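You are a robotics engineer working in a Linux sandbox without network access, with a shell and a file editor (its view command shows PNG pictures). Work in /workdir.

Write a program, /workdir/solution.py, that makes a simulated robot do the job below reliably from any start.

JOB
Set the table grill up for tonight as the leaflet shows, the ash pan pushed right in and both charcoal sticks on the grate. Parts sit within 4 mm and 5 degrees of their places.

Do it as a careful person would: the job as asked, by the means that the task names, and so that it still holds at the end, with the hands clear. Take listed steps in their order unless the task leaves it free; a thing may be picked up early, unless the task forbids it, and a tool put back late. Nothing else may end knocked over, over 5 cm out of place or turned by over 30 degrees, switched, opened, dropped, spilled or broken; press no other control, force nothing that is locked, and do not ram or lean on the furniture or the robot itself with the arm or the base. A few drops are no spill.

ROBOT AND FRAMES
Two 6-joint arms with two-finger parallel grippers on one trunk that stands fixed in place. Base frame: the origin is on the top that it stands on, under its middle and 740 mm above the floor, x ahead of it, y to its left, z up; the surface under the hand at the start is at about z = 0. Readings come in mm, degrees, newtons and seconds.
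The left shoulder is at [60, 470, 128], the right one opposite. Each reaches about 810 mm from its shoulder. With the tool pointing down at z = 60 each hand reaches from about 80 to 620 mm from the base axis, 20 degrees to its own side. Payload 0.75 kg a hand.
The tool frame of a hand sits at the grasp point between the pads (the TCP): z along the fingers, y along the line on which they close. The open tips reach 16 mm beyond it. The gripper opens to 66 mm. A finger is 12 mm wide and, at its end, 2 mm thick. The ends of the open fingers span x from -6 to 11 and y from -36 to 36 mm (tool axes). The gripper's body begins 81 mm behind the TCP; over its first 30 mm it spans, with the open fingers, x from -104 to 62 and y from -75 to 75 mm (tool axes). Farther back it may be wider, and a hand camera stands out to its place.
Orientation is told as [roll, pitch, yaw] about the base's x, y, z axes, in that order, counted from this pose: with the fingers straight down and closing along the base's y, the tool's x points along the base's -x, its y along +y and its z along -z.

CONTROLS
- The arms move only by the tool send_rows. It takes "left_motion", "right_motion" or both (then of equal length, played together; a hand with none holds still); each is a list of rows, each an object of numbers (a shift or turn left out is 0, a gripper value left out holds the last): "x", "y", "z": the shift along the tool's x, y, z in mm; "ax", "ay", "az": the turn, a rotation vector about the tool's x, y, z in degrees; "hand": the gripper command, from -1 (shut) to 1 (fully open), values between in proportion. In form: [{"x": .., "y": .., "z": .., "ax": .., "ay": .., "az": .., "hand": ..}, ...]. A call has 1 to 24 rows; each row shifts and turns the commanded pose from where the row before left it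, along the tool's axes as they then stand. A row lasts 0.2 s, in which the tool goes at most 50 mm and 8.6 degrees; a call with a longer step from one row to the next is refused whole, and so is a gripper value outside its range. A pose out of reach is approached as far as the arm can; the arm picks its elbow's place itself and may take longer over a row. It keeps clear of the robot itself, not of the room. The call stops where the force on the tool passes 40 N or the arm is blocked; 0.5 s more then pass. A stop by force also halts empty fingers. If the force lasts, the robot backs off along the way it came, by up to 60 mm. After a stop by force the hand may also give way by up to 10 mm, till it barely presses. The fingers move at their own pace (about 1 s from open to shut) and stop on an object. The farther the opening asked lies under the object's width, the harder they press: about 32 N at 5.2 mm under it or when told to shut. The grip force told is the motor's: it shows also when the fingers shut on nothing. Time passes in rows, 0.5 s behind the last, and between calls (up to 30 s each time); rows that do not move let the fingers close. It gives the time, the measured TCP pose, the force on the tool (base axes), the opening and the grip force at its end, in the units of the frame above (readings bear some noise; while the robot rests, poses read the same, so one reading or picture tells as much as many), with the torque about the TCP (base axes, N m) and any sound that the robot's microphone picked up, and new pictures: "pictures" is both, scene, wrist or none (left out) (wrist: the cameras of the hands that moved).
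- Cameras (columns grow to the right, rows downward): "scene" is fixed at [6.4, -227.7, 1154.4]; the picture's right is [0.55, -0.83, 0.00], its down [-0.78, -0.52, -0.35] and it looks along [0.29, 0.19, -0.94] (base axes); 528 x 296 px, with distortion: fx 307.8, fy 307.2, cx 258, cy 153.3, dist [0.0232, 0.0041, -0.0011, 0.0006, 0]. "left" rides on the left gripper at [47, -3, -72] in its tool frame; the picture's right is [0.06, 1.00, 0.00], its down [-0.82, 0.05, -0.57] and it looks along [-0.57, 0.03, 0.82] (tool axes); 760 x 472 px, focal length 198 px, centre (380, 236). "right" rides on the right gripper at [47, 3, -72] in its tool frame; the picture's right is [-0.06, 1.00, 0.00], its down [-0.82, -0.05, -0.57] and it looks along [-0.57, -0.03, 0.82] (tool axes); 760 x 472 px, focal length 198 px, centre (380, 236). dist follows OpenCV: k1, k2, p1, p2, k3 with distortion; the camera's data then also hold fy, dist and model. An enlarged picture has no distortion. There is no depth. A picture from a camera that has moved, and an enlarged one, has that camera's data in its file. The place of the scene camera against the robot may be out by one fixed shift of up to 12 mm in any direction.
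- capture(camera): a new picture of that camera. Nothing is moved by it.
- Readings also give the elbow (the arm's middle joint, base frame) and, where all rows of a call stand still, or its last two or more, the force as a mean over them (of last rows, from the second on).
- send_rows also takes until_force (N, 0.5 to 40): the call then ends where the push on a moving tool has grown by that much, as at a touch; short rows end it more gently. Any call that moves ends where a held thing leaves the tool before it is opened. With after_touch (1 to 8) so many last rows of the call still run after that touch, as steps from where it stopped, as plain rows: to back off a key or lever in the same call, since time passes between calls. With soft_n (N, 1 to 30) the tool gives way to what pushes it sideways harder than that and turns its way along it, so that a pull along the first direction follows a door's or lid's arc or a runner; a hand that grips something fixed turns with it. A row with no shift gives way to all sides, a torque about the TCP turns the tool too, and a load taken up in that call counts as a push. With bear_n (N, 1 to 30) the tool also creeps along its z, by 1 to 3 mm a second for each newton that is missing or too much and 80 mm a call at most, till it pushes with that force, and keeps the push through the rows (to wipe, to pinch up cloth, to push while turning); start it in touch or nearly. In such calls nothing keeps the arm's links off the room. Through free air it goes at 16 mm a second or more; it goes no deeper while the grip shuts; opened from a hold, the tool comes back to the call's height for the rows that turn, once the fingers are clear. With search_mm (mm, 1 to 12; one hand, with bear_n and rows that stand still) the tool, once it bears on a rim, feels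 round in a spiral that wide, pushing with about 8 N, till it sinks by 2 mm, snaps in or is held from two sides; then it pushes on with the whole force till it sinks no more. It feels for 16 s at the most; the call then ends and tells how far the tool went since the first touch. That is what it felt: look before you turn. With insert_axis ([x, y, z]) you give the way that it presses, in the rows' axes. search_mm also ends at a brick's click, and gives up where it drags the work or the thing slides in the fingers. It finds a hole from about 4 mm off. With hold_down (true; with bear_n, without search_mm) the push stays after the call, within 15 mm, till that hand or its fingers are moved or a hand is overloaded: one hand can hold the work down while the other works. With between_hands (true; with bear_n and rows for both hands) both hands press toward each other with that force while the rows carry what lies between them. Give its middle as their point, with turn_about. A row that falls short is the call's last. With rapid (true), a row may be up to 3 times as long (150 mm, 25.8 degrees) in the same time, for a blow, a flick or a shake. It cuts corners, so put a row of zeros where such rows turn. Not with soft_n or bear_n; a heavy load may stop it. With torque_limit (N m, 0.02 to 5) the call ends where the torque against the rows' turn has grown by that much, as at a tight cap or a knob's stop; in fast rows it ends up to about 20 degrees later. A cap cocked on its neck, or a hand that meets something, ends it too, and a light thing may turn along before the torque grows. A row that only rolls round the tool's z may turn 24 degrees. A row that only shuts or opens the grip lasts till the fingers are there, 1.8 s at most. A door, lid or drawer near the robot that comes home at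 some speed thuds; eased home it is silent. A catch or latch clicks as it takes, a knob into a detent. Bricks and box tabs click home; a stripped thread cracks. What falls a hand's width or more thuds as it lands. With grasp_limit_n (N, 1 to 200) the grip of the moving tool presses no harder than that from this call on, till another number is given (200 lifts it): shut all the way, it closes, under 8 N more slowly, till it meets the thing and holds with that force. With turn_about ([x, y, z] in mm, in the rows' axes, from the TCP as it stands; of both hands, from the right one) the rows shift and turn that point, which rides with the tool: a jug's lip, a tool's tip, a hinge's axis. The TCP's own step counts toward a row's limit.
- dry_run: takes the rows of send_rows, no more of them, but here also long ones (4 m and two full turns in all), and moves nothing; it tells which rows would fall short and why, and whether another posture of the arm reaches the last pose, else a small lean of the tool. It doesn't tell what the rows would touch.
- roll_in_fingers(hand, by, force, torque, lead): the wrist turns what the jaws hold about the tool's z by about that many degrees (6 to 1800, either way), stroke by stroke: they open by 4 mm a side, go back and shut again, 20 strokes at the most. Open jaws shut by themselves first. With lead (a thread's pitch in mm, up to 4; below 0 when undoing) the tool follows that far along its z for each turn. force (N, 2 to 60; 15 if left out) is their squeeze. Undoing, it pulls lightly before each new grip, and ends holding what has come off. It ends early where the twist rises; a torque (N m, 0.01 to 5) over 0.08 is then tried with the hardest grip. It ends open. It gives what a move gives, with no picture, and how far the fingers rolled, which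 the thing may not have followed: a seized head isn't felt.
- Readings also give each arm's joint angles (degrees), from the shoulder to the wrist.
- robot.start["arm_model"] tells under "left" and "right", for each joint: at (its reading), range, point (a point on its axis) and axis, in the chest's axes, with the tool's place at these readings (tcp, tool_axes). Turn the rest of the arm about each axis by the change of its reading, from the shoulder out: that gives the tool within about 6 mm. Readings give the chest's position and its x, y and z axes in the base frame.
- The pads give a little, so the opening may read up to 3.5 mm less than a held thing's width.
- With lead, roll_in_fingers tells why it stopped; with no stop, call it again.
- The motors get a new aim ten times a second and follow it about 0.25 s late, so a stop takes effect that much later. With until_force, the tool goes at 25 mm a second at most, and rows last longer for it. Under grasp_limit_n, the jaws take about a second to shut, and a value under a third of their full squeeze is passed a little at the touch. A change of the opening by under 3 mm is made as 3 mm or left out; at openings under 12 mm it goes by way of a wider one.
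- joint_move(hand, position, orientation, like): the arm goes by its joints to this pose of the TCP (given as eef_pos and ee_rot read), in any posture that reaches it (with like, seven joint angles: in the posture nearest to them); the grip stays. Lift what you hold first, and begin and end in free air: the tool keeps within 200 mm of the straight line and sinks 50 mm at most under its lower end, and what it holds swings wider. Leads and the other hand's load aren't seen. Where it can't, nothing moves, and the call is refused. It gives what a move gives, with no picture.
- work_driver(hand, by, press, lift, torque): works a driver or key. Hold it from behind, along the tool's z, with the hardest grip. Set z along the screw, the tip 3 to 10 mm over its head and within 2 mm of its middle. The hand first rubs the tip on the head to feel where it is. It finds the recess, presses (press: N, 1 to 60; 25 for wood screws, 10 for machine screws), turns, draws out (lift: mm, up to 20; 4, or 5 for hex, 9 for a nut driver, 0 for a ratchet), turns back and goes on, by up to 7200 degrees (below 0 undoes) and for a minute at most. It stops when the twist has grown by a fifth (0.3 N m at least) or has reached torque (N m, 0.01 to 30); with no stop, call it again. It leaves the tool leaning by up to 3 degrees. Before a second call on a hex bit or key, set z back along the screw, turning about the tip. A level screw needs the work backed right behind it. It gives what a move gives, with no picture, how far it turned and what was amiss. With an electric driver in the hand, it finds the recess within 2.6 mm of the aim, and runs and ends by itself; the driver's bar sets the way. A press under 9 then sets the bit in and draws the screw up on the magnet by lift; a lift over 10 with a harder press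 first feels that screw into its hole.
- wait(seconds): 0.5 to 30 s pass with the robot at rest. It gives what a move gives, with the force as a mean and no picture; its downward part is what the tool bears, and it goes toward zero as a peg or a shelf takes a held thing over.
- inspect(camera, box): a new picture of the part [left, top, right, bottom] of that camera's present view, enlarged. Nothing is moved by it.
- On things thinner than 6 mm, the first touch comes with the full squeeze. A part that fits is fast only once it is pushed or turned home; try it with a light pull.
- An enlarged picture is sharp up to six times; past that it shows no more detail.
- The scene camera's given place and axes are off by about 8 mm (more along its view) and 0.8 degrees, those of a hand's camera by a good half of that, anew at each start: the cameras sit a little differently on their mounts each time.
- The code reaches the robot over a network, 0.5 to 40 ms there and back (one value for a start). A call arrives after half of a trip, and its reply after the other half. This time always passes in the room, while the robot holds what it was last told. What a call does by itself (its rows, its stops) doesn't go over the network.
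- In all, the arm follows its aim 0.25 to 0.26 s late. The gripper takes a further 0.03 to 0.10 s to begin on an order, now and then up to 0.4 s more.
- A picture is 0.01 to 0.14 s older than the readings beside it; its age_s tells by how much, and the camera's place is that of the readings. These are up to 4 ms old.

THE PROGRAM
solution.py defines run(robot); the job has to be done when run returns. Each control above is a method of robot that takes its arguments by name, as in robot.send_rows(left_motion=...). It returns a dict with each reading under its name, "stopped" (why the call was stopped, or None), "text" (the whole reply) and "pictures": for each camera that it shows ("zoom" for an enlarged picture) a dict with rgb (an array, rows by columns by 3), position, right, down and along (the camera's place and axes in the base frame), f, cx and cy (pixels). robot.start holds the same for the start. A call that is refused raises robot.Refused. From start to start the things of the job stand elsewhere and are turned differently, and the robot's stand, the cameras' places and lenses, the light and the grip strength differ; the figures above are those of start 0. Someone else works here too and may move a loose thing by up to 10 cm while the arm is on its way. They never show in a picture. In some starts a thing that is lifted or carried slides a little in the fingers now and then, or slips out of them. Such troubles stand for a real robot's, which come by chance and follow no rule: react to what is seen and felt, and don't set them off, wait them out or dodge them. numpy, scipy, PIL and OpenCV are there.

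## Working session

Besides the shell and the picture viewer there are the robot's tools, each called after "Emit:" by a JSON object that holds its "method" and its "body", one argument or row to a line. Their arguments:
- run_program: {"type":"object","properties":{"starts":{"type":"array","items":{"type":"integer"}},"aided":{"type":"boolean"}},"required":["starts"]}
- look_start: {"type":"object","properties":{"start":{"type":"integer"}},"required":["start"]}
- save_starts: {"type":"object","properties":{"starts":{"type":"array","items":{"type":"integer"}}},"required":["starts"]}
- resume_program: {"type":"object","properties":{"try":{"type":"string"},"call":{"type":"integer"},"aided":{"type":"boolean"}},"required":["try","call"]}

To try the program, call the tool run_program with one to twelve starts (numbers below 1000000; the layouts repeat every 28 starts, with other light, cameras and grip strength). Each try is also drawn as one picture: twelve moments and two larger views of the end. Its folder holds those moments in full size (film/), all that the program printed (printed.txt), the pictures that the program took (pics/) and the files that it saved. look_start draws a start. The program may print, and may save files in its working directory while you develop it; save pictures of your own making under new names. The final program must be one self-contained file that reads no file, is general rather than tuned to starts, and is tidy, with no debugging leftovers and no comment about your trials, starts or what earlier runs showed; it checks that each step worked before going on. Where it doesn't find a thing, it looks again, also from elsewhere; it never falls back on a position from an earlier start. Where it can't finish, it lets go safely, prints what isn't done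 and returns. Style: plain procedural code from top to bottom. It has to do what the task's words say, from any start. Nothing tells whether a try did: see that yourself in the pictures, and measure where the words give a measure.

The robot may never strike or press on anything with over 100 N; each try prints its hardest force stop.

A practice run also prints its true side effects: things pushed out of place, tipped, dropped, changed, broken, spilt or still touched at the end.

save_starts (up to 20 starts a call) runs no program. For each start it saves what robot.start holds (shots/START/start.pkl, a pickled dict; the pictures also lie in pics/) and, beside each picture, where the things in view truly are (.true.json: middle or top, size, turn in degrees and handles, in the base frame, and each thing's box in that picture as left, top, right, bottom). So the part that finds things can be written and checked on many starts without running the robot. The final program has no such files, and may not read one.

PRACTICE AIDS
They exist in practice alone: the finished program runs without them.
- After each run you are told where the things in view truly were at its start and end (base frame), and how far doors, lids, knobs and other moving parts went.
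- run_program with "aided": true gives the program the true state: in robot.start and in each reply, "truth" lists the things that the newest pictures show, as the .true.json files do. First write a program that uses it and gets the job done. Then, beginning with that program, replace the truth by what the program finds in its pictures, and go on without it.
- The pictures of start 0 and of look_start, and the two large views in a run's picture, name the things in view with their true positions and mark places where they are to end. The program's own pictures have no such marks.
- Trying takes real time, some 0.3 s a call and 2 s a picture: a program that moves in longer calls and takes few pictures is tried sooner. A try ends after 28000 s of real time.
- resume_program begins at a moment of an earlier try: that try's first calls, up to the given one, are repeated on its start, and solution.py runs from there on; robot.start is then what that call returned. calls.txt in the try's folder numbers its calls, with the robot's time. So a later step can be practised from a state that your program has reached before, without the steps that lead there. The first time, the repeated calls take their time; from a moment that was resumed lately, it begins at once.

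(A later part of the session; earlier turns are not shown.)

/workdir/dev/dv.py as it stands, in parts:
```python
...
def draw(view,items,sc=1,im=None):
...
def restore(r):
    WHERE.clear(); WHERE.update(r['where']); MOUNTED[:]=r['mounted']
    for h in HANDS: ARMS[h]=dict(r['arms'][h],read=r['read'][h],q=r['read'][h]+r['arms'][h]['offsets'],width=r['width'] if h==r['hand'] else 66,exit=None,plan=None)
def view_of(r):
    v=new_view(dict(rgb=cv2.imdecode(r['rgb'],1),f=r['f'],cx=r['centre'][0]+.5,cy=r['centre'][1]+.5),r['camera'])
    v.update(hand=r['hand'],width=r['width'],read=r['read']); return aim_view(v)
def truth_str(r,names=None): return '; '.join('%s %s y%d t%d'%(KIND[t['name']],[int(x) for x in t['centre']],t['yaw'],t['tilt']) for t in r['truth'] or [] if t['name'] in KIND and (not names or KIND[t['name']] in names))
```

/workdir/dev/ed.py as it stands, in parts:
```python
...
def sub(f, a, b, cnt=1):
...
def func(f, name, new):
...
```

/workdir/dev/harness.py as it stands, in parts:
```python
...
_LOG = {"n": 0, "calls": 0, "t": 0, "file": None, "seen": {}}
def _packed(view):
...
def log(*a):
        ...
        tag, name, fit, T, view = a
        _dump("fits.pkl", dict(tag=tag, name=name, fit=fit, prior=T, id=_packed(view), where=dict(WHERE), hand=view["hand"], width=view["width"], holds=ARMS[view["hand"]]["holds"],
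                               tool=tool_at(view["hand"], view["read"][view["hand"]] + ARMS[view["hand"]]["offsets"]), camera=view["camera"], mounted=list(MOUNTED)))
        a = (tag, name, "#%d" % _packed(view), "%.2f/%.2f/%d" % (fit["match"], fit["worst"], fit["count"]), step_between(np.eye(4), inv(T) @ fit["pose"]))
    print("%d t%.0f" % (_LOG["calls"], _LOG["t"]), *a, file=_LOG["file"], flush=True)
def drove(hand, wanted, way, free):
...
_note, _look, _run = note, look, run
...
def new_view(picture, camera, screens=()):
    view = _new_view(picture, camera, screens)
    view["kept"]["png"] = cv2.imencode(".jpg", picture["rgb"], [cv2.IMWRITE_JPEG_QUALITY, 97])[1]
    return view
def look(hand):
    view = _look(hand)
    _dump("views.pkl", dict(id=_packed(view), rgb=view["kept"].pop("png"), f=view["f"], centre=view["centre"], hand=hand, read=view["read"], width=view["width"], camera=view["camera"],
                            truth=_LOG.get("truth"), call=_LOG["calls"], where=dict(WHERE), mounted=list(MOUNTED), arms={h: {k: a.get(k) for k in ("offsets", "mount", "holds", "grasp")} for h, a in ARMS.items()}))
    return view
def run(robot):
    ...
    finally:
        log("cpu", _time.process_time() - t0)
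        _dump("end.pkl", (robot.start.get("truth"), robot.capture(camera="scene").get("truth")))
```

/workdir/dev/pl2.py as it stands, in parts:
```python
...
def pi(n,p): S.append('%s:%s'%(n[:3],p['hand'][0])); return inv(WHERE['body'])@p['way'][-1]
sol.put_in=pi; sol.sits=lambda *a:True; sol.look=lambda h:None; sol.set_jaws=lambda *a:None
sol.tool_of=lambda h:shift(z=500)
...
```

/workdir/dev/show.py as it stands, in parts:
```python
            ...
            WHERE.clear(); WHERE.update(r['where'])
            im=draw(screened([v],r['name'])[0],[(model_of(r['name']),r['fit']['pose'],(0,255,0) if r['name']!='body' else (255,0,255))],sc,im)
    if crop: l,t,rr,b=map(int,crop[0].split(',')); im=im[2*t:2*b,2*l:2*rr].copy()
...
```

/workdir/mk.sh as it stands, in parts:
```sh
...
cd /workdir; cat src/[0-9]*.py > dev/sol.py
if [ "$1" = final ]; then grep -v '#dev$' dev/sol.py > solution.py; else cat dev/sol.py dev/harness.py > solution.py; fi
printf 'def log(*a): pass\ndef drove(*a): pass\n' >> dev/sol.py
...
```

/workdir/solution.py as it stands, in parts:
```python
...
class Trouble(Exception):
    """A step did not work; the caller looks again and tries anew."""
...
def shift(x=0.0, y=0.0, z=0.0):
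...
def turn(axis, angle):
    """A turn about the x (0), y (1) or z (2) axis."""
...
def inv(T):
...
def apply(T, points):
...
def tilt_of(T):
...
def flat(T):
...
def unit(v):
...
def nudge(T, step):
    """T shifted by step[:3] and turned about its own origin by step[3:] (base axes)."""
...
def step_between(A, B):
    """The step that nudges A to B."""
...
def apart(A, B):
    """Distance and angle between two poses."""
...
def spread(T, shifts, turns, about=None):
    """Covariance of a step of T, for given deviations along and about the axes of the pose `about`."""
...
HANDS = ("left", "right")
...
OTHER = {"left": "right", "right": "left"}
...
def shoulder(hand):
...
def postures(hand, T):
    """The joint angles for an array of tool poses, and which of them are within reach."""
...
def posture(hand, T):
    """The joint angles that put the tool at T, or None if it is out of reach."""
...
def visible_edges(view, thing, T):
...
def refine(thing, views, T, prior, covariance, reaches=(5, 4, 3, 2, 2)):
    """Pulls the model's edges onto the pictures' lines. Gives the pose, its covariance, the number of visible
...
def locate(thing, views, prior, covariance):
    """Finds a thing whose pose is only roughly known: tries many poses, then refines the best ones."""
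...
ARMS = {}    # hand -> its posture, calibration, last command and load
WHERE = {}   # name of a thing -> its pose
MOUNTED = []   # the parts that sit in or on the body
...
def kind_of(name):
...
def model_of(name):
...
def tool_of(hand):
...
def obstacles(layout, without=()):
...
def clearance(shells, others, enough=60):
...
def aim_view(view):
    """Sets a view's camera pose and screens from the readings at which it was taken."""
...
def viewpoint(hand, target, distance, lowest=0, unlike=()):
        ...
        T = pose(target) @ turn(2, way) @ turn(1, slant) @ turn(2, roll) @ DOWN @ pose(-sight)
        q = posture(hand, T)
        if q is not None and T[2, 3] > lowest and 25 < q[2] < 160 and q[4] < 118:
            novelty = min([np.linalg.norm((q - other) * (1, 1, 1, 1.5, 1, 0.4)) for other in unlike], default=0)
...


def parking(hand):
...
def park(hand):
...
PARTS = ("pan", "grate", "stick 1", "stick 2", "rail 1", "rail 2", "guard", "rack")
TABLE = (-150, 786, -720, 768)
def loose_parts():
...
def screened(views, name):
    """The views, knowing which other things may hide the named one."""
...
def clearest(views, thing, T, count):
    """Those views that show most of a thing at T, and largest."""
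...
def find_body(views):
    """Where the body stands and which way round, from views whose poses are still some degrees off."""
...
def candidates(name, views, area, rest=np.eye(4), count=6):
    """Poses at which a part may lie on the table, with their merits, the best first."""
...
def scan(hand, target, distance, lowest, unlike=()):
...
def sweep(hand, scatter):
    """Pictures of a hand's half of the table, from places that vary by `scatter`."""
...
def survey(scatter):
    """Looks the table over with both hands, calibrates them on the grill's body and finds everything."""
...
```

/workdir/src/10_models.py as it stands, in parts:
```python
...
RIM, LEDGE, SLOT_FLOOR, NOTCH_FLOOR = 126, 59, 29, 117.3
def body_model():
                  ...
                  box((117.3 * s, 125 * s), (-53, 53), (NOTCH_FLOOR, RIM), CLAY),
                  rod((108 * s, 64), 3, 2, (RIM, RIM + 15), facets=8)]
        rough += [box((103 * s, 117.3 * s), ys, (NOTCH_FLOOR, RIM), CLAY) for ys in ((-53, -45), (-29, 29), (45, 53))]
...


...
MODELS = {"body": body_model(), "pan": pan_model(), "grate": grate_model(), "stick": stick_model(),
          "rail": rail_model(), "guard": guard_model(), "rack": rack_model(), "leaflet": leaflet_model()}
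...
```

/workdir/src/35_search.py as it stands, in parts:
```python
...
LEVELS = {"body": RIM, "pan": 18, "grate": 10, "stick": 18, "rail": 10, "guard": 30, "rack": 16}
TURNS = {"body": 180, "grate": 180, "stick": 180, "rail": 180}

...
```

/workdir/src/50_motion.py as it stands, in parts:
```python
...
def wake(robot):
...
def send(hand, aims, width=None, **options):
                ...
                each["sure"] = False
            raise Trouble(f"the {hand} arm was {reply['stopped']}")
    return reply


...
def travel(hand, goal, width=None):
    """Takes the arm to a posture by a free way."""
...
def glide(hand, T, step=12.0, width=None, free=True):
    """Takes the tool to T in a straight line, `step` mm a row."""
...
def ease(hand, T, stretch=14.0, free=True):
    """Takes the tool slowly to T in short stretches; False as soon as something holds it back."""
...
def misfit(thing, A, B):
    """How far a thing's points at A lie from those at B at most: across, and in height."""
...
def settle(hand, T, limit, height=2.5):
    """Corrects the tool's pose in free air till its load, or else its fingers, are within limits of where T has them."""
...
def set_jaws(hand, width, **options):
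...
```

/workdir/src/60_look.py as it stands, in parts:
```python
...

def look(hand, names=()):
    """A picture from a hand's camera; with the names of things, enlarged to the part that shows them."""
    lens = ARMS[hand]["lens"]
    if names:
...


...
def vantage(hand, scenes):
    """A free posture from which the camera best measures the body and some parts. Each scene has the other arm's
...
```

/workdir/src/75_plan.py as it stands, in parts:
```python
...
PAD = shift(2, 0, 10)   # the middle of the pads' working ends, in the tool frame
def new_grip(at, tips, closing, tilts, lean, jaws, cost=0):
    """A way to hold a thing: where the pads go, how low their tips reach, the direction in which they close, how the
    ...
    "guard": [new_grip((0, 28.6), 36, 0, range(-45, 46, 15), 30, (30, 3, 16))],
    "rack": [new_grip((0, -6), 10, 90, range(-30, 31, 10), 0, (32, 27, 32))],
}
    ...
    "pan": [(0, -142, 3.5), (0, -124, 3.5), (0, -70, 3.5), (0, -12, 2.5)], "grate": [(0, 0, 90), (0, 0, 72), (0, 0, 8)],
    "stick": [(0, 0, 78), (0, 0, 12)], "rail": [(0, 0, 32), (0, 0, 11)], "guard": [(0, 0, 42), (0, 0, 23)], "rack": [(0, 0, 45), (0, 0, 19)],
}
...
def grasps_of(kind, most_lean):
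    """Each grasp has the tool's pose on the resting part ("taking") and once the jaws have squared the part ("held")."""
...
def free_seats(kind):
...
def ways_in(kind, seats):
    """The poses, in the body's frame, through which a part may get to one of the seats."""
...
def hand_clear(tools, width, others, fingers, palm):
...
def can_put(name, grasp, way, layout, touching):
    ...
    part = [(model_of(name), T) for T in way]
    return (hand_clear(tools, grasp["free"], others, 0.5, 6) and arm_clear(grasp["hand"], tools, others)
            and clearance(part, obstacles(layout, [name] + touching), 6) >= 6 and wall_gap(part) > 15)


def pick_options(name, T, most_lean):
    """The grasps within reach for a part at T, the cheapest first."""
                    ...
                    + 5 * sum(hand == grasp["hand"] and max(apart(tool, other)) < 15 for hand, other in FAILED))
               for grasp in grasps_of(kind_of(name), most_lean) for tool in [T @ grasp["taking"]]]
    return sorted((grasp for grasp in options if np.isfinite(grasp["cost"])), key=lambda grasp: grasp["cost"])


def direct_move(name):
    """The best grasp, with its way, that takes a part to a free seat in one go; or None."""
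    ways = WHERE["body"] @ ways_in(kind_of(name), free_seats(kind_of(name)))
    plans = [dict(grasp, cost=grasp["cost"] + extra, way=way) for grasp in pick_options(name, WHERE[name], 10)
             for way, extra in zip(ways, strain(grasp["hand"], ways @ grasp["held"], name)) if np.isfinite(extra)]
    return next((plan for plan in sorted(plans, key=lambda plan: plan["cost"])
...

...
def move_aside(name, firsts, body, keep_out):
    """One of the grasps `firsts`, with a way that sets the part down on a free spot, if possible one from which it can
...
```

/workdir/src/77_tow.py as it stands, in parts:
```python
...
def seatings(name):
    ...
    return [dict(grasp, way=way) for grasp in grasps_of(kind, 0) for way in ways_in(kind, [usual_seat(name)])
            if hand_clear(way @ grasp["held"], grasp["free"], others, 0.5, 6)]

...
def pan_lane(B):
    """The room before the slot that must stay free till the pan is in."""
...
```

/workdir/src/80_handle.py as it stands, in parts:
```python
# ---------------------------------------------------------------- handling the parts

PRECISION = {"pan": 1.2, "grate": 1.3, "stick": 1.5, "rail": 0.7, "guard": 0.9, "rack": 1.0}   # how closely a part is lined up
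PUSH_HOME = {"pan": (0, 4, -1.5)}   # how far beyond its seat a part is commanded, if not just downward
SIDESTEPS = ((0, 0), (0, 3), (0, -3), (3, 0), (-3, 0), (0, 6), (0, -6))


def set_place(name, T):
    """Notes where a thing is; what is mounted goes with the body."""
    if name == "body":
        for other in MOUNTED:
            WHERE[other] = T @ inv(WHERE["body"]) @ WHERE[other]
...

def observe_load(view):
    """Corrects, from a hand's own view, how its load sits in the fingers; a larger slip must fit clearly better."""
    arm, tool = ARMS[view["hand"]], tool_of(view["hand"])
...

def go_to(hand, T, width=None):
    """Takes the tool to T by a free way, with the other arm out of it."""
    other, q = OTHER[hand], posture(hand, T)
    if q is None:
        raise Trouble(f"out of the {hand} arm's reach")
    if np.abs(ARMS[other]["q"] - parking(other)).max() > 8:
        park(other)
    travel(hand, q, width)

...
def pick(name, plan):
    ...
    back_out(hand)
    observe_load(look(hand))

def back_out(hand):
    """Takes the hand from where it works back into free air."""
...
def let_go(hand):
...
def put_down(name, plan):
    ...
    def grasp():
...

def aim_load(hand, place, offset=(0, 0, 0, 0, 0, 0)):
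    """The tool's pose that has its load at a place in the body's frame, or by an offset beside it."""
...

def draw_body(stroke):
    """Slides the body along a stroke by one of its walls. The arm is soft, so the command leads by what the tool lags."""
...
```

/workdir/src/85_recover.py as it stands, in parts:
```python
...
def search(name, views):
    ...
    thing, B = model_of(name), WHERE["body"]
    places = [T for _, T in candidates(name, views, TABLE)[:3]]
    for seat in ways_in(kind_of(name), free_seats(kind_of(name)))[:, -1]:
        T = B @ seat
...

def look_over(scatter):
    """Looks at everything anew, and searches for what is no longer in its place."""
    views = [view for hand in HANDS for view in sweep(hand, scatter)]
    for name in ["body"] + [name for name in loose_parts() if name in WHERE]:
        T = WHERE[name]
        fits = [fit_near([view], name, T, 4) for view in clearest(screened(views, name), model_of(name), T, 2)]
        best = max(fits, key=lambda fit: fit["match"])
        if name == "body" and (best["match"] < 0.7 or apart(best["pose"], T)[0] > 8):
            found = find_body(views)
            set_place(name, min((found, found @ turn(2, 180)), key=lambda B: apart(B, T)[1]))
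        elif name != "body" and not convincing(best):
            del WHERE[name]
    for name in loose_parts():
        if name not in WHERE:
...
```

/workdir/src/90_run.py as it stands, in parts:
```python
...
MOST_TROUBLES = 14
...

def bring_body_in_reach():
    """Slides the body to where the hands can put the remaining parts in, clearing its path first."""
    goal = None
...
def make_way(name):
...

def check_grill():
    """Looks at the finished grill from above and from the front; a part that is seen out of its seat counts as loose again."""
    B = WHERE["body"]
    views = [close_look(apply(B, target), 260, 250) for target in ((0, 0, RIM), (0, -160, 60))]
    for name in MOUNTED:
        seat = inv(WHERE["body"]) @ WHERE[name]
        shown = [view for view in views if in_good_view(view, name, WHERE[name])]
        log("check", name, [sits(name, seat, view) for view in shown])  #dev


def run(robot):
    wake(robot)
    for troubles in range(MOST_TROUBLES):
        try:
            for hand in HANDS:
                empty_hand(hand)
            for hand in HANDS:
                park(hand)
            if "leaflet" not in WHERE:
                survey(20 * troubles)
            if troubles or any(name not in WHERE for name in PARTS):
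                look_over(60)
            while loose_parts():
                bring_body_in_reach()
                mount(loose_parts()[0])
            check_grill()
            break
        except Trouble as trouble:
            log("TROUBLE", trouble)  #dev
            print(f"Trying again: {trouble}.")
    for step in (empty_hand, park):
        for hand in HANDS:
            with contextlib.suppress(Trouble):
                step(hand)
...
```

```bash
cd /workdir/dev && python3 - <<'EOF'
from ed import *
import re
s=open('/workdir/src/80_handle.py').read()
i=s.index('def go_to('); j=s.index('def aim_load('); k=s.index('def draw_body(')
middle=s[i:j]; tail=s[k:]
open('/workdir/src/78_observe.py','w').write('''

# ---------------------------------------------------------------- following the things with the cameras

def set_place(name, T):
    """Notes where a thing is; what is mounted goes with the body."""
    if name == "body":
        for other in MOUNTED:
            WHERE[other] = T @ inv(WHERE["body"]) @ WHERE[other]
    WHERE[name] = T


def lose(name):
    """Gives up what was known of a part's place, so that it is searched for."""
    if name in PARTS:
        del WHERE[name]
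    raise Trouble(f"the {name} is not where it should be")


def fit_near(views, name, T, doubt, tilt=0.6):
    """Fits a resting thing that should lie within about `doubt` of T."""
    thing = model_of(name)
    fit = locate(thing, screened(views, name), T, spread(T, (doubt, doubt, 1 + 1.7 * tilt), (tilt, tilt, doubt * 50 / thing["radius"])))
    log("observe", name, fit, T, views[0])  #dev
    return fit


def convincing(fit):
    return fit["match"] > 0.5 and fit["worst"] > 0.2 and fit["count"] >= 15


def observe(view, name, doubt):
    """Corrects a resting thing's pose from a view."""
    fit = fit_near([view], name, WHERE[name], doubt)
    if not convincing(fit):
        lose(name)
    set_place(name, fit["pose"])


def observe_body(view, doubt):
    """Corrects the body's pose from a view, unless that shows too little of it to tell."""
    doubt = doubt if len(visible_edges(screened([view], "body")[0], MODELS["body"], WHERE["body"])) > 120 else 1.2
    fit = fit_near([view], "body", WHERE["body"], doubt)
    if fit["match"] > 0.55:
        set_place("body", fit["pose"])
    elif fit["match"] < 0.35 or fit["count"] > 150:
        lose("body")


def anchored(view):
    """A view with its camera's pose corrected so that the body appears where it is known to stand."""
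    fit = fit_near([view], "body", WHERE["body"], 5, 0.8)
    if fit["match"] < 0.5:
        lose("body")
    change = WHERE["body"] @ inv(fit["pose"])
    return dict(view, camera=change @ view["camera"], screens=[(planes, change @ T) for planes, T in view["screens"]])


def in_good_view(view, name, T):
    """Whether a view shows enough of a thing at T to tell if it is there."""
    thing = model_of(name)
    shown = len(visible_edges(screened([view], name)[0], thing, T))
    return shown > max(20, 0.15 * len(thing["edges"])) and apart(view["camera"], T)[0] < 450


def watch(view, shells, but):
    """Makes sure that none of the loose parts near some shells has been moved."""
    for name in loose_parts():
        if name != but and clearance([(model_of(name), WHERE[name])], shells, 100) < 100 and in_good_view(view, name, WHERE[name]) \\
                and fit_near([view], name, WHERE[name], 4)["match"] < 0.45:
            lose(name)


def observe_load(hand, view, doubt=0.0):
    """Corrects how a hand's load sits in the fingers, from a view that may be off by `doubt`.
    The larger a slip, the more clearly it has to fit better."""
    def merit(fit):
        return fit["match"] + 0.4 * fit["worst"]

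    arm, tool = ARMS[hand], tool_of(hand)
    name = arm["holds"]
    T, thing, views = WHERE[name], model_of(name), screened([view], name)
    unsure = spread(T, doubt, 0.3 * doubt)
    fit = refine(thing, views, T, T, unsure + spread(T, (0.8, 0.4, 0.8), (0.5, 0.7, 0.5), tool @ PAD))
    for shifts, turns in (((1.5, 0.7, 1.5), (2, 3, 1.5)), ((7, 1, 7), (6, 12, 3)), ((10, 1, 10), (8, 30, 4))):
        if fit["match"] < 0.55 or turns[1] < 30:
            wider = locate(thing, views, T, unsure + spread(T, shifts, turns, tool @ PAD))
            fit = wider if merit(wider) > merit(fit) + 0.09 else fit
    log("load", name, fit, T, view)  #dev
    if fit["match"] < 0.42:
        raise Trouble(f"the {name} is not in the {hand} hand as it should be")
    arm["grasp"], WHERE[name] = inv(fit["pose"]) @ tool, fit["pose"]


def examine(names):
    """An enlarged view of some parts at the body, from the best place that the nearer hand gets to."""
    hand = min(HANDS, key=lambda hand: np.linalg.norm(shoulder(hand) - WHERE["body"][:3, 3]))
    park(OTHER[hand])
    travel(hand, vantage(hand, [(ARMS[OTHER[hand]]["q"], {name: WHERE[name] for name in names})]), 66)
    return anchored(look(hand, ["body"] + names))


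def shows_seated(view, name, seat):
    """True if a view shows a part in a seat of the body, False if it shows that it is not there, else None."""
    fit = fit_near([view], name, WHERE["body"] @ seat, 2.5, 1.3)
    place = inv(WHERE["body"]) @ fit["pose"]
    log("sits", name, step_between(place, seat), misfit(model_of(name), place, seat))  #dev
    if not convincing(fit):
        return False if fit["match"] < 0.35 and fit["count"] > 40 else None
    distance, angle = apart(place, seat)
    return bool(distance < 3.2 and angle < 3.5 and misfit(model_of(name), place, seat)[1] < 4.5)


def sits(name, seat, view):
    """Whether a part is in a seat of the body; unless the view shows it there, it is looked at from better places."""
    verdicts = [shows_seated(view, name, seat)]
    while not verdicts[-1] and len(verdicts) < 3 and verdicts.count(False) < 2:
        verdicts.append(shows_seated(examine([name]), name, seat))
    return verdicts[-1] or False not in verdicts
''')
middle=middle.replace('''    other, q = OTHER[hand], posture(hand, T)
''','''    q = posture(hand, T)
''').replace('''    if np.abs(ARMS[other]["q"] - parking(other)).max() > 8:
        park(other)
''','''    park(OTHER[hand])
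''').replace('observe_load(look(hand))','observe_load(hand, look(hand))').replace('''        observe_load(view)
''','''        observe_load(hand, view)
    watch(view, [(model_of(name), way[-1])], name)
''')
open('/workdir/src/80_handle.py','w').write('''

# ---------------------------------------------------------------- handling the parts

WATCHED = ("pan", "rail", "guard", "rack")   # what the holding hand's own camera sees too little of, so that the other one watches
PLAY = {"pan": 2.4, "grate": 2.4, "stick": 2.4, "rail": 1.1, "guard": 1.3, "rack": 1.8}   # how far off a part may be and still go in
PUSH_HOME = {"pan": (0, 4, -1.5)}   # how far beyond its seat a part is commanded, if not just downward
SIDESTEPS = ((0, 0), (0, 0), (0, 0.8), (0, -0.8), (0.8, 0), (-0.8, 0), (0.5, 1.5), (-0.5, -1.5))   # in parts of the play


'''+middle+'''def aim_load(hand, place):
    """The tool's pose that has its load at a place in the body's frame."""
    return WHERE["body"] @ place @ ARMS[hand]["grasp"]


def measure(hand, doubt):
    """Finds out how a hand's load stands to the body. A stick is too dark to be made out inside it."""
    name = ARMS[hand]["holds"]
    if kind_of(name) in WATCHED:
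        observe_load(hand, anchored(look(OTHER[hand], ["body", name])), doubt)
    else:
        view = look(hand)
        observe_body(view, doubt)
        if kind_of(name) != "stick":
            observe_load(hand, view)


def advance(hand, before, place, last):
    """Takes a load from one place of its way in to the next; where it catches, it is tried again a little to the side."""
    name = ARMS[hand]["holds"]
    points, play = model_of(name)["points"], PLAY[kind_of(name)]
    push = np.array(PUSH_HOME.get(kind_of(name), (0, 0, -2))) * last
    along, offset = unit(place[:3, 3] - before[:3, 3]), np.zeros(3)
    sides = np.array([(1, 0, 0), np.cross((1, 0, 0), along)])
    for attempt, sidestep in enumerate(SIDESTEPS):
        aside = offset + play * (sidestep @ sides)
        if attempt:
            glide(hand, aim_load(hand, shift(*aside) @ before), 5)
            measure(hand, 1.5)
        settle(hand, aim_load(hand, shift(*aside) @ before), 0.5 * play, 1.8)
        log("settled", name, step_between(tool_of(hand), aim_load(hand, shift(*aside) @ before)))  #dev
        ease(hand, aim_load(hand, shift(*(aside + push)) @ place), 30 if last else 22, not last)
        measure(hand, 1.5)
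        reached = inv(WHERE["body"]) @ WHERE[name]
        behind, miss = ((apply(place, points) - apply(reached, points)) @ along).max(), place[:3, 3] - reached[:3, 3]
        log("down" if last else "at", name, attempt, step_between(reached, place), round(behind, 1))  #dev
        if behind < (3.5 if last else 4.5) and (not last or np.linalg.norm(miss[:2]) < 1.6 + 0.2 * attempt):
            return
        offset = np.clip(0.5 * offset + 0.6 * (sides @ miss) @ sides, -play, play)
    raise Trouble(f"the {name} did not go in")


def put_in(name, plan):
    """Takes the held part along the plan's way to its seat, guided by pictures of both it and the body; gives that seat."""
    hand, way = plan["hand"], inv(WHERE["body"]) @ plan["way"]
    go_to(hand, aim_load(hand, way[0]))
    view = look(hand)
    observe_load(hand, view)
    watch(view, [(model_of(name), WHERE[name])], name)
    tools = np.array([aim_load(hand, place) for place in way])
    qs, reached = postures(hand, tools)
    if not reached.all() or not hand_clear(tools, plan["shut"], obstacles(WHERE, [name]), -2, 2):
        raise Trouble(f"the {name} sits badly in the fingers")
    if kind_of(name) in WATCHED:
        travel(OTHER[hand], vantage(OTHER[hand], [(qs[k], {name: plan["way"][k]}) for k in (1, -1)]), 66)
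        measure(hand, 4)
    else:
        observe_body(view, 5)
    ARMS[hand]["exit"] = tools[0]
    for k in range(1, len(way)):
        advance(hand, way[k - 1], way[k], k == len(way) - 1)
    let_go(hand)
    return way[-1]


'''+tail.rstrip('\n')+'\n')
sub('75_plan.py','"guard": [(0, 0, 42), (0, 0, 23)], "rack": [(0, 0, 45), (0, 0, 19)],','"guard": [(0, 0, 46), (0, 0, 26), (0, 0, 14)],\n    "rack": [(0, 0, 45), (0, 0, 17)],')
sub('75_plan.py','(0, 0, 32), (0, 0, 11)]','(0, 0, 32), (0, 0, 12)]')
sub('10_models.py','(RIM, RIM + 15), facets=8','(RIM, RIM + 22), facets=8')
sub('75_plan.py','''    "rack": [new_grip''','''    "tipped guard": [new_grip((x, 0), 30, 90, (-60, -45, -30), 0, (20, 3, 14)) for x in (-122, 122)],
    "rack": [new_grip''')
sub('75_plan.py','''               for grasp in grasps_of(kind_of(name), most_lean) for tool''','''               for grasp in grasps_of("tipped guard" if tipped(name) else kind_of(name), most_lean) for tool''')
sub('75_plan.py','''def pick_options(''','''def tipped(name):
    return name == "guard" and tilt_of(WHERE[name]) > 60


def pick_options(''')
sub('75_plan.py','for grasp in pick_options(name, WHERE[name], 10)\n','for grasp in pick_options(name, WHERE[name], 10) if not tipped(name)\n')
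sub('75_plan.py','return (hand_clear(tools, grasp["free"], others, 0.5, 6) and','return (hand_clear(tools, grasp["free"], others, 0.5, 9) and')
sub('77_tow.py','grasp["free"], others, 0.5, 6)]','grasp["free"], others, 0.5, 9)]')
sub('35_search.py','''TURNS = {''','''ON_ITS_BACK = shift(z=30) @ turn(0, -90)   # how the guard lies when it has tipped over
TURNS = {''')
# recovery
func('85_recover.py','empty_hand','''
def back_off(hand):
    """Backs a hand out of what it was doing."""
    arm = ARMS[hand]
    if arm["holds"] and arm["width"] < 0.5 * arm["plan"]["shut"]:
        del WHERE[arm["holds"]]
        arm["holds"] = None
    if arm["exit"] is not None and not arm["holds"]:
        set_jaws(hand, max(arm["width"], arm["plan"]["free"]))
    back_out(hand)


def empty_hand(hand):
    """Sets what a hand still holds down on a free spot."""
    name = ARMS[hand]["holds"]
    if name:
        with contextlib.suppress(Trouble):
            confirm_body([scan(OTHER[hand], WHERE["body"][:3, 3], 420, 300)])
        plan = move_aside(name, [ARMS[hand]["plan"]], WHERE["body"], [] if name == "pan" else pan_lane(WHERE["body"]))
        if plan is None:
            raise Trouble(f"there is no room to set the {name} down")
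        put_down(name, plan)


def stand_clear():
    """Leaves both hands empty and out of the way."""
    for hand in HANDS:
        back_off(hand)
    for hand in HANDS:
        empty_hand(hand)
    with contextlib.suppress(Trouble):
        park("left")
    park("right")
    park("left")


def confirm_body(views):
    """Fits the body anew, and searches for it if it is no longer in its place."""
    B = WHERE["body"]
    fits = [fit_near([view], "body", B, 5) for view in clearest(screened(views, "body"), MODELS["body"], B, 3)]
    steps = [step_between(B, flat(fit["pose"])) for fit in fits if fit["match"] > 0.62]
    found = flat(nudge(B, np.mean(steps, 0))) if steps else find_body(views)
    set_place("body", min((found, found @ turn(2, 180)), key=lambda T: apart(T, B)[1]))
''')
sub('85_recover.py','''    places = [T for _, T in candidates(name, views, TABLE)[:3]]
''','''    found = candidates(name, views, TABLE) + (candidates(name, views, TABLE, ON_ITS_BACK) if name == "guard" else [])
    places = [T for _, T in sorted(found, key=lambda pair: -pair[0])[:3]]
''')
func('85_recover.py','look_over','''
def look_over(scatter):
    """Looks at everything anew, and searches for what is no longer in its place."""
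    views = [view for hand in HANDS for view in sweep(hand, scatter)]
    confirm_body(views)
    for name in [name for name in loose_parts() if name in WHERE]:
        T = WHERE[name]
        if not any(convincing(fit_near([view], name, T, 4)) for view in clearest(screened(views, name), model_of(name), T, 3)):
            del WHERE[name]
    for name in loose_parts():
        if name not in WHERE:
            search(name, views)
''')
func('90_run.py','mount','''
def lies_in_seat(name):
    """The free seat in which a part already lies, or None."""
    for seat in ways_in(kind_of(name), free_seats(kind_of(name)))[:, -1]:
        if max(apart(WHERE["body"] @ seat, WHERE[name])) < 8 and sits(name, seat, examine([name])):
            return seat
    return None


def bring_to_seat(name):
    """Takes a part to a free seat, makes sure that it sits there, and gives that seat."""
    for _ in range(6):
        plan = direct_move(name)
        if plan:
            break
        make_way(name)
    else:
        raise Trouble(f"no way was found to bring the {name} to its seat")
    log("plan", name, plan["hand"], plan["taking"][:3, 2])  #dev
    hand, B = plan["hand"], WHERE["body"]
    pick(name, plan)
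    seat = put_in(name, plan)
    WHERE[name] = WHERE["body"] @ seat
    if kind_of(name) in WATCHED:
        view = anchored(look(OTHER[hand], ["body", name]))
    else:
        if hand_clear([tool_of(hand)], 66, obstacles(WHERE), 4, 0):
            set_jaws(hand, 66)
        view = look(hand)
        observe_body(view, 3)
    if not sits(name, seat, view):
        lose(name)
    if apart(B, WHERE["body"])[0] < 8 and apart(B, WHERE["body"])[1] < 2.5:
        set_place("body", B)
    return seat


def mount(name):
    seat = lies_in_seat(name)
    if seat is None:
        bring_body_in_reach()
        seat = bring_to_seat(name)
    MOUNTED.append(name)
    WHERE[name] = WHERE["body"] @ seat
''')
func('90_run.py','check_grill','''
def check_grill():
    """Looks the mounted parts over, but for what the rack covers; from one that is out of its seat on, they count as loose again."""
    names = [name for name in MOUNTED if "rack" not in MOUNTED or kind_of(name) not in ("grate", "stick")]
    view = examine(names) if names else None
    for name in names:
        if not sits(name, inv(WHERE["body"]) @ WHERE[name], view):
            del MOUNTED[MOUNTED.index(name):]
            lose(name)
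''')
func('90_run.py','run','''
def run(robot):
    wake(robot)
    for troubles in range(MOST_TROUBLES):
        try:
            stand_clear()
            if "leaflet" not in WHERE:
                survey(20 * troubles)
            if troubles or any(name not in WHERE for name in PARTS):
                look_over(60)
                check_grill()
            while loose_parts():
                mount(loose_parts()[0])
            check_grill()
            break
        except Trouble as trouble:
            log("TROUBLE", trouble)  #dev
            print(f"Trying again: {trouble}.")
    for _ in range(3):
        with contextlib.suppress(Trouble):
            stand_clear()
    print("Not done: " + ", ".join(loose_parts()) + "." if loose_parts() else "The grill is set up.")
''')
sub('50_motion.py','''raise Trouble(f"the {hand} arm was {reply['stopped']}")''','''raise Trouble(f"the {hand} arm was {reply['stopped'].split(';')[0]}")''')
# dev tools
h=open('harness.py').read()
h=h.replace('width=view["width"], holds','width=view["widths"][view["hand"]], holds').replace('def look(hand):\n    view = _look(hand)','def look(hand, names=()):\n    if _LOG["t"] > 1700: raise SystemExit("dev time cap")\n    view = _look(hand, names)').replace('width=view["width"], camera=view["camera"],\n','width=view["widths"][hand], widths=view["widths"], camera=view["camera"],\n')
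h=h.replace('log("cpu", _time.process_time() - t0)','import resource; log("cpu", _time.process_time() - t0, resource.getrusage(0).ru_maxrss // 1000)')
h=h.replace('''    print("%d t%.0f" % (_LOG["calls"], _LOG["t"]), *a''','''    print("%d t%.0f" % (_LOG["calls"], _LOG["t"]), *a''')
h=h.replace('''    view["kept"]["png"] = cv2.imencode(".jpg", picture["rgb"], [cv2.IMWRITE_JPEG_QUALITY, 97])[1]''','''    view["kept"]["png"] = cv2.imencode(".jpg", picture["rgb"], [cv2.IMWRITE_JPEG_QUALITY, 97])[1]''')
h=h.replace('dict(id=_packed(view), rgb=','dict(id=_packed(view), wall=_time.time(), time=_LOG["t"], rgb=')
open('harness.py','w').write(h)
d=open('dv.py').read()
d=d.replace("v.update(hand=r['hand'],width=r['width'],read=r['read']); return aim_view(v)","v.update(hand=r['hand'],widths=r.get('widths',{r['hand']:r['width'],OTHER[r['hand']]:66}),read=r['read']); return aim_view(v)")
d=d.replace("width=r['width'] if h==r['hand'] else 66,exit=None,plan=None)","width=r.get('widths',{r['hand']:r['width']}).get(h,66),exit=None,plan=None,sure=True,lens=new_view(dict(rgb=np.zeros((472,760,3)),f=198.2,cx=380,cy=236),None))")
open('dv.py','w').write(d)
d=open('show.py').read()
d=d.replace("im=draw(screened([v]","v['camera']=r['camera']; im=draw(screened([v]")
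open('show.py','w').write(d)
d=open('pl2.py').read()
d=d.replace("            bring_body_in_reach()\n","").replace("sol.look=lambda h:None;","sol.look=lambda *h:None; sol.anchored=lambda v:v; sol.observe_body=lambda *a:None;")
open('pl2.py','w').write(d)
EOF
cd /workdir && ./mk.sh && cd dev && export OMP_NUM_THREADS=1 OPENBLAS_NUM_THREADS=1; python3 -m pyflakes ../solution.py 2>&1 | head; (python3 pl2.py $(seq 0 13) > /tmp/p1.txt 2>&1 & python3 pl2.py $(seq 14 27) > /tmp/p2.txt 2>&1; wait); cat /tmp/p1.txt /tmp/p2.txt | cut -c1-200
```

```text
python3.13: No module named pyflakes
0 (182,87,-92) sti>R rai>R towl(228,66,-116) pan>R pan:l gra:l sti>R sti:r sti>R sti:l rai:r rai:r gua:r rac:l 14s
1 (241,20,122) pan>Rs pan:l gra:l sti:r sti:r rai:l rai:r gua:r rac:l 1s
2 (556,-102,29) rai>R5 towr(461,-182,10) gua>R pan:r gra>L gra:r sti:r sti:r rai:r rai:r gua:r rac>L rac:r 5s
3 (499,115,177) sti>R rai>L towl(389,28,179) towl(314,15,-159) pan>Rs pan:l gra:l sti:r sti:r rai:l rai:r gua:r rac:l 6s
4 (578,-90,152) rac>L towr(454,-24,152) towl(354,0,-179) pan>R5 pan:l gra:l sti:r sti:r rai:r rai:r gua:r rac:l 4s
5 (297,-35,-28) sti>R pan>R10 pan:r gra:l sti:r sti:r rai:r rai:r gua>R gua:l rac:l 1s
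6 (213,34,155) pan>Rs pan:l gra:l sti:r sti:r rai:r rai:r gua:r rac:l 1s
7 (391,-74,-11) pan>Rs pan:r gra>L gra:r sti:r sti:r rai:r rai:r gua>R gua:r rac>L rac:r 1s
8 (409,6,117) rai>R towl(280,-5,133) towr(241,3,120) pan>Rs pan:l gra:l sti:r sti:r rai:r rai:r gua:r rac:l 5s
9 (514,-64,25) towr(390,-53,5) towr(351,-21,-5) pan>Rs pan:r gra:l sti:r sti:r rai:r rai:r gua>R5 gua:l rac:l 5s
10 (344,89,-86) pan>R pan:l gra:l sti:l sti:r rai:r rai:r gua>R30 gua:l rac:l 1s
11 (389,-17,179) pan>R pan:l gra:l sti:r sti:r rai:r rai:r gua:r rac:l 1s
12 (243,-79,127) pan>Rs pan:l gra>L gra:r sti:r sti:r rai:r rai:r gua:r rac>L rac:r 1s
13 (408,32,-1) sti>R pan:r gra:l sti:r sti>R sti:l rai:r rai>R15 rai:l gua>R15 gua:l rac:l 2s
14 (385,172,-91) pan:l gra:l sti:l sti>R sti:l rai:l rai>L20 rai:l gua:l rac:l 2s
15 (267,97,-5) sti>R pan:r gra:l sti:r sti:r rai:r rai>R15 rai:l gua>R20 gua:l rac:l 2s
16 (470,16,173) sti>R towl(394,11,-165) pan>R pan:l gra:l sti:r sti>R sti:l rai>R25 rai:r rai:r gua:r rac:l 5s
17 (603,203,-154) rai>L towl(483,211,-174) pan:l gra:l sti:l sti>R sti:l rai:l rai:l gua>R15 gua:l rac:l 5s
18 (429,213,146) gua>R25 towl(420,191,151) pan:l gra:l sti:l sti>R sti:l rai:l rai>R rai:l gua:l rac:l 5s
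19 (389,-56,-21) sti>R pan>Rs pan:r gra>L gra:r sti:r sti:r rai:r rai:r gua>R gua:l rac>L rac:r 2s
20 (320,-54,-6) pan>Rs pan:r gra:l sti:r sti:r rai:r rai:r gua>R5 gua:r rac>L rac:l 1s
21 (490,-132,-168) towr(431,-144,-167) pan>Rs pan:l gra>L gra:r sti:r sti:r rai:r rai:r gua:r rac>L rac:r 5s
22 (475,102,83) pan>R rai>R rai>R gua>R towl(374,4,85) towr(294,-42,55) pan:r gra:l sti:r sti:r rai:r rai:r gua:r rac:l 5s
23 (220,-21,23) pan>Rs pan:r gra:l sti:r sti:r rai>R15 rai:r rai:r gua>R5 gua:r rac:l 1s
24 (222,-29,98) towr(172,-16,73) pan>R pan:r gra:l sti:r sti:r rai:r rai:r gua>R gua:l rac:l 4s
25 (438,214,-170) pan:l gra:l sti:l sti>R sti:l rai:l rai:l gua>R gua:l rac:l 1s
26 (374,-89,-28) sti>R pan>R5 pan:r gra>L gra:r sti:r sti:r rai:r rai>R20 rai:r gua>R gua:l rac>L rac:r 2s
27 (395,-59,-4) pan>R pan:r gra>L gra:r sti:r sti:r rai:r rai:r gua:r rac:l 1s
```

```bash
cd /workdir; ls; wc -l src/*; cat mk.sh; ls runs | tail -20
```

```text
__pycache__
build.sh
dev
lst.py
mk.sh
pics
runs
shots
solution.py
src
start0
  103 src/00_head.py
  206 src/10_models.py
   86 src/20_arm.py
  180 src/30_vision.py
  102 src/35_search.py
  139 src/40_room.py
  144 src/50_motion.py
  121 src/60_look.py
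  110 src/70_survey.py
  179 src/75_plan.py
  117 src/77_tow.py
  119 src/78_observe.py
  191 src/80_handle.py
   86 src/85_recover.py
  122 src/90_run.py
 2005 total
#!/bin/sh
# mk.sh -> solution.py with logging; mk.sh final -> the tidy file
cd /workdir; cat src/[0-9]*.py > dev/sol.py
if [ "$1" = final ]; then grep -v '#dev$' dev/sol.py > solution.py; else cat dev/sol.py dev/harness.py > solution.py; fi
printf 'def log(*a): pass\ndef drove(*a): pass\n' >> dev/sol.py
python3 -m py_compile solution.py
019_start48
020_start48
021_start56
021_start57
021_start58
021_start63
021_start70
021_start76
022_start100
022_start101
022_start102
022_start103
022_start104
022_start105
022_start106
022_start107
022_start108
022_start109
022_start110
022_start111
```

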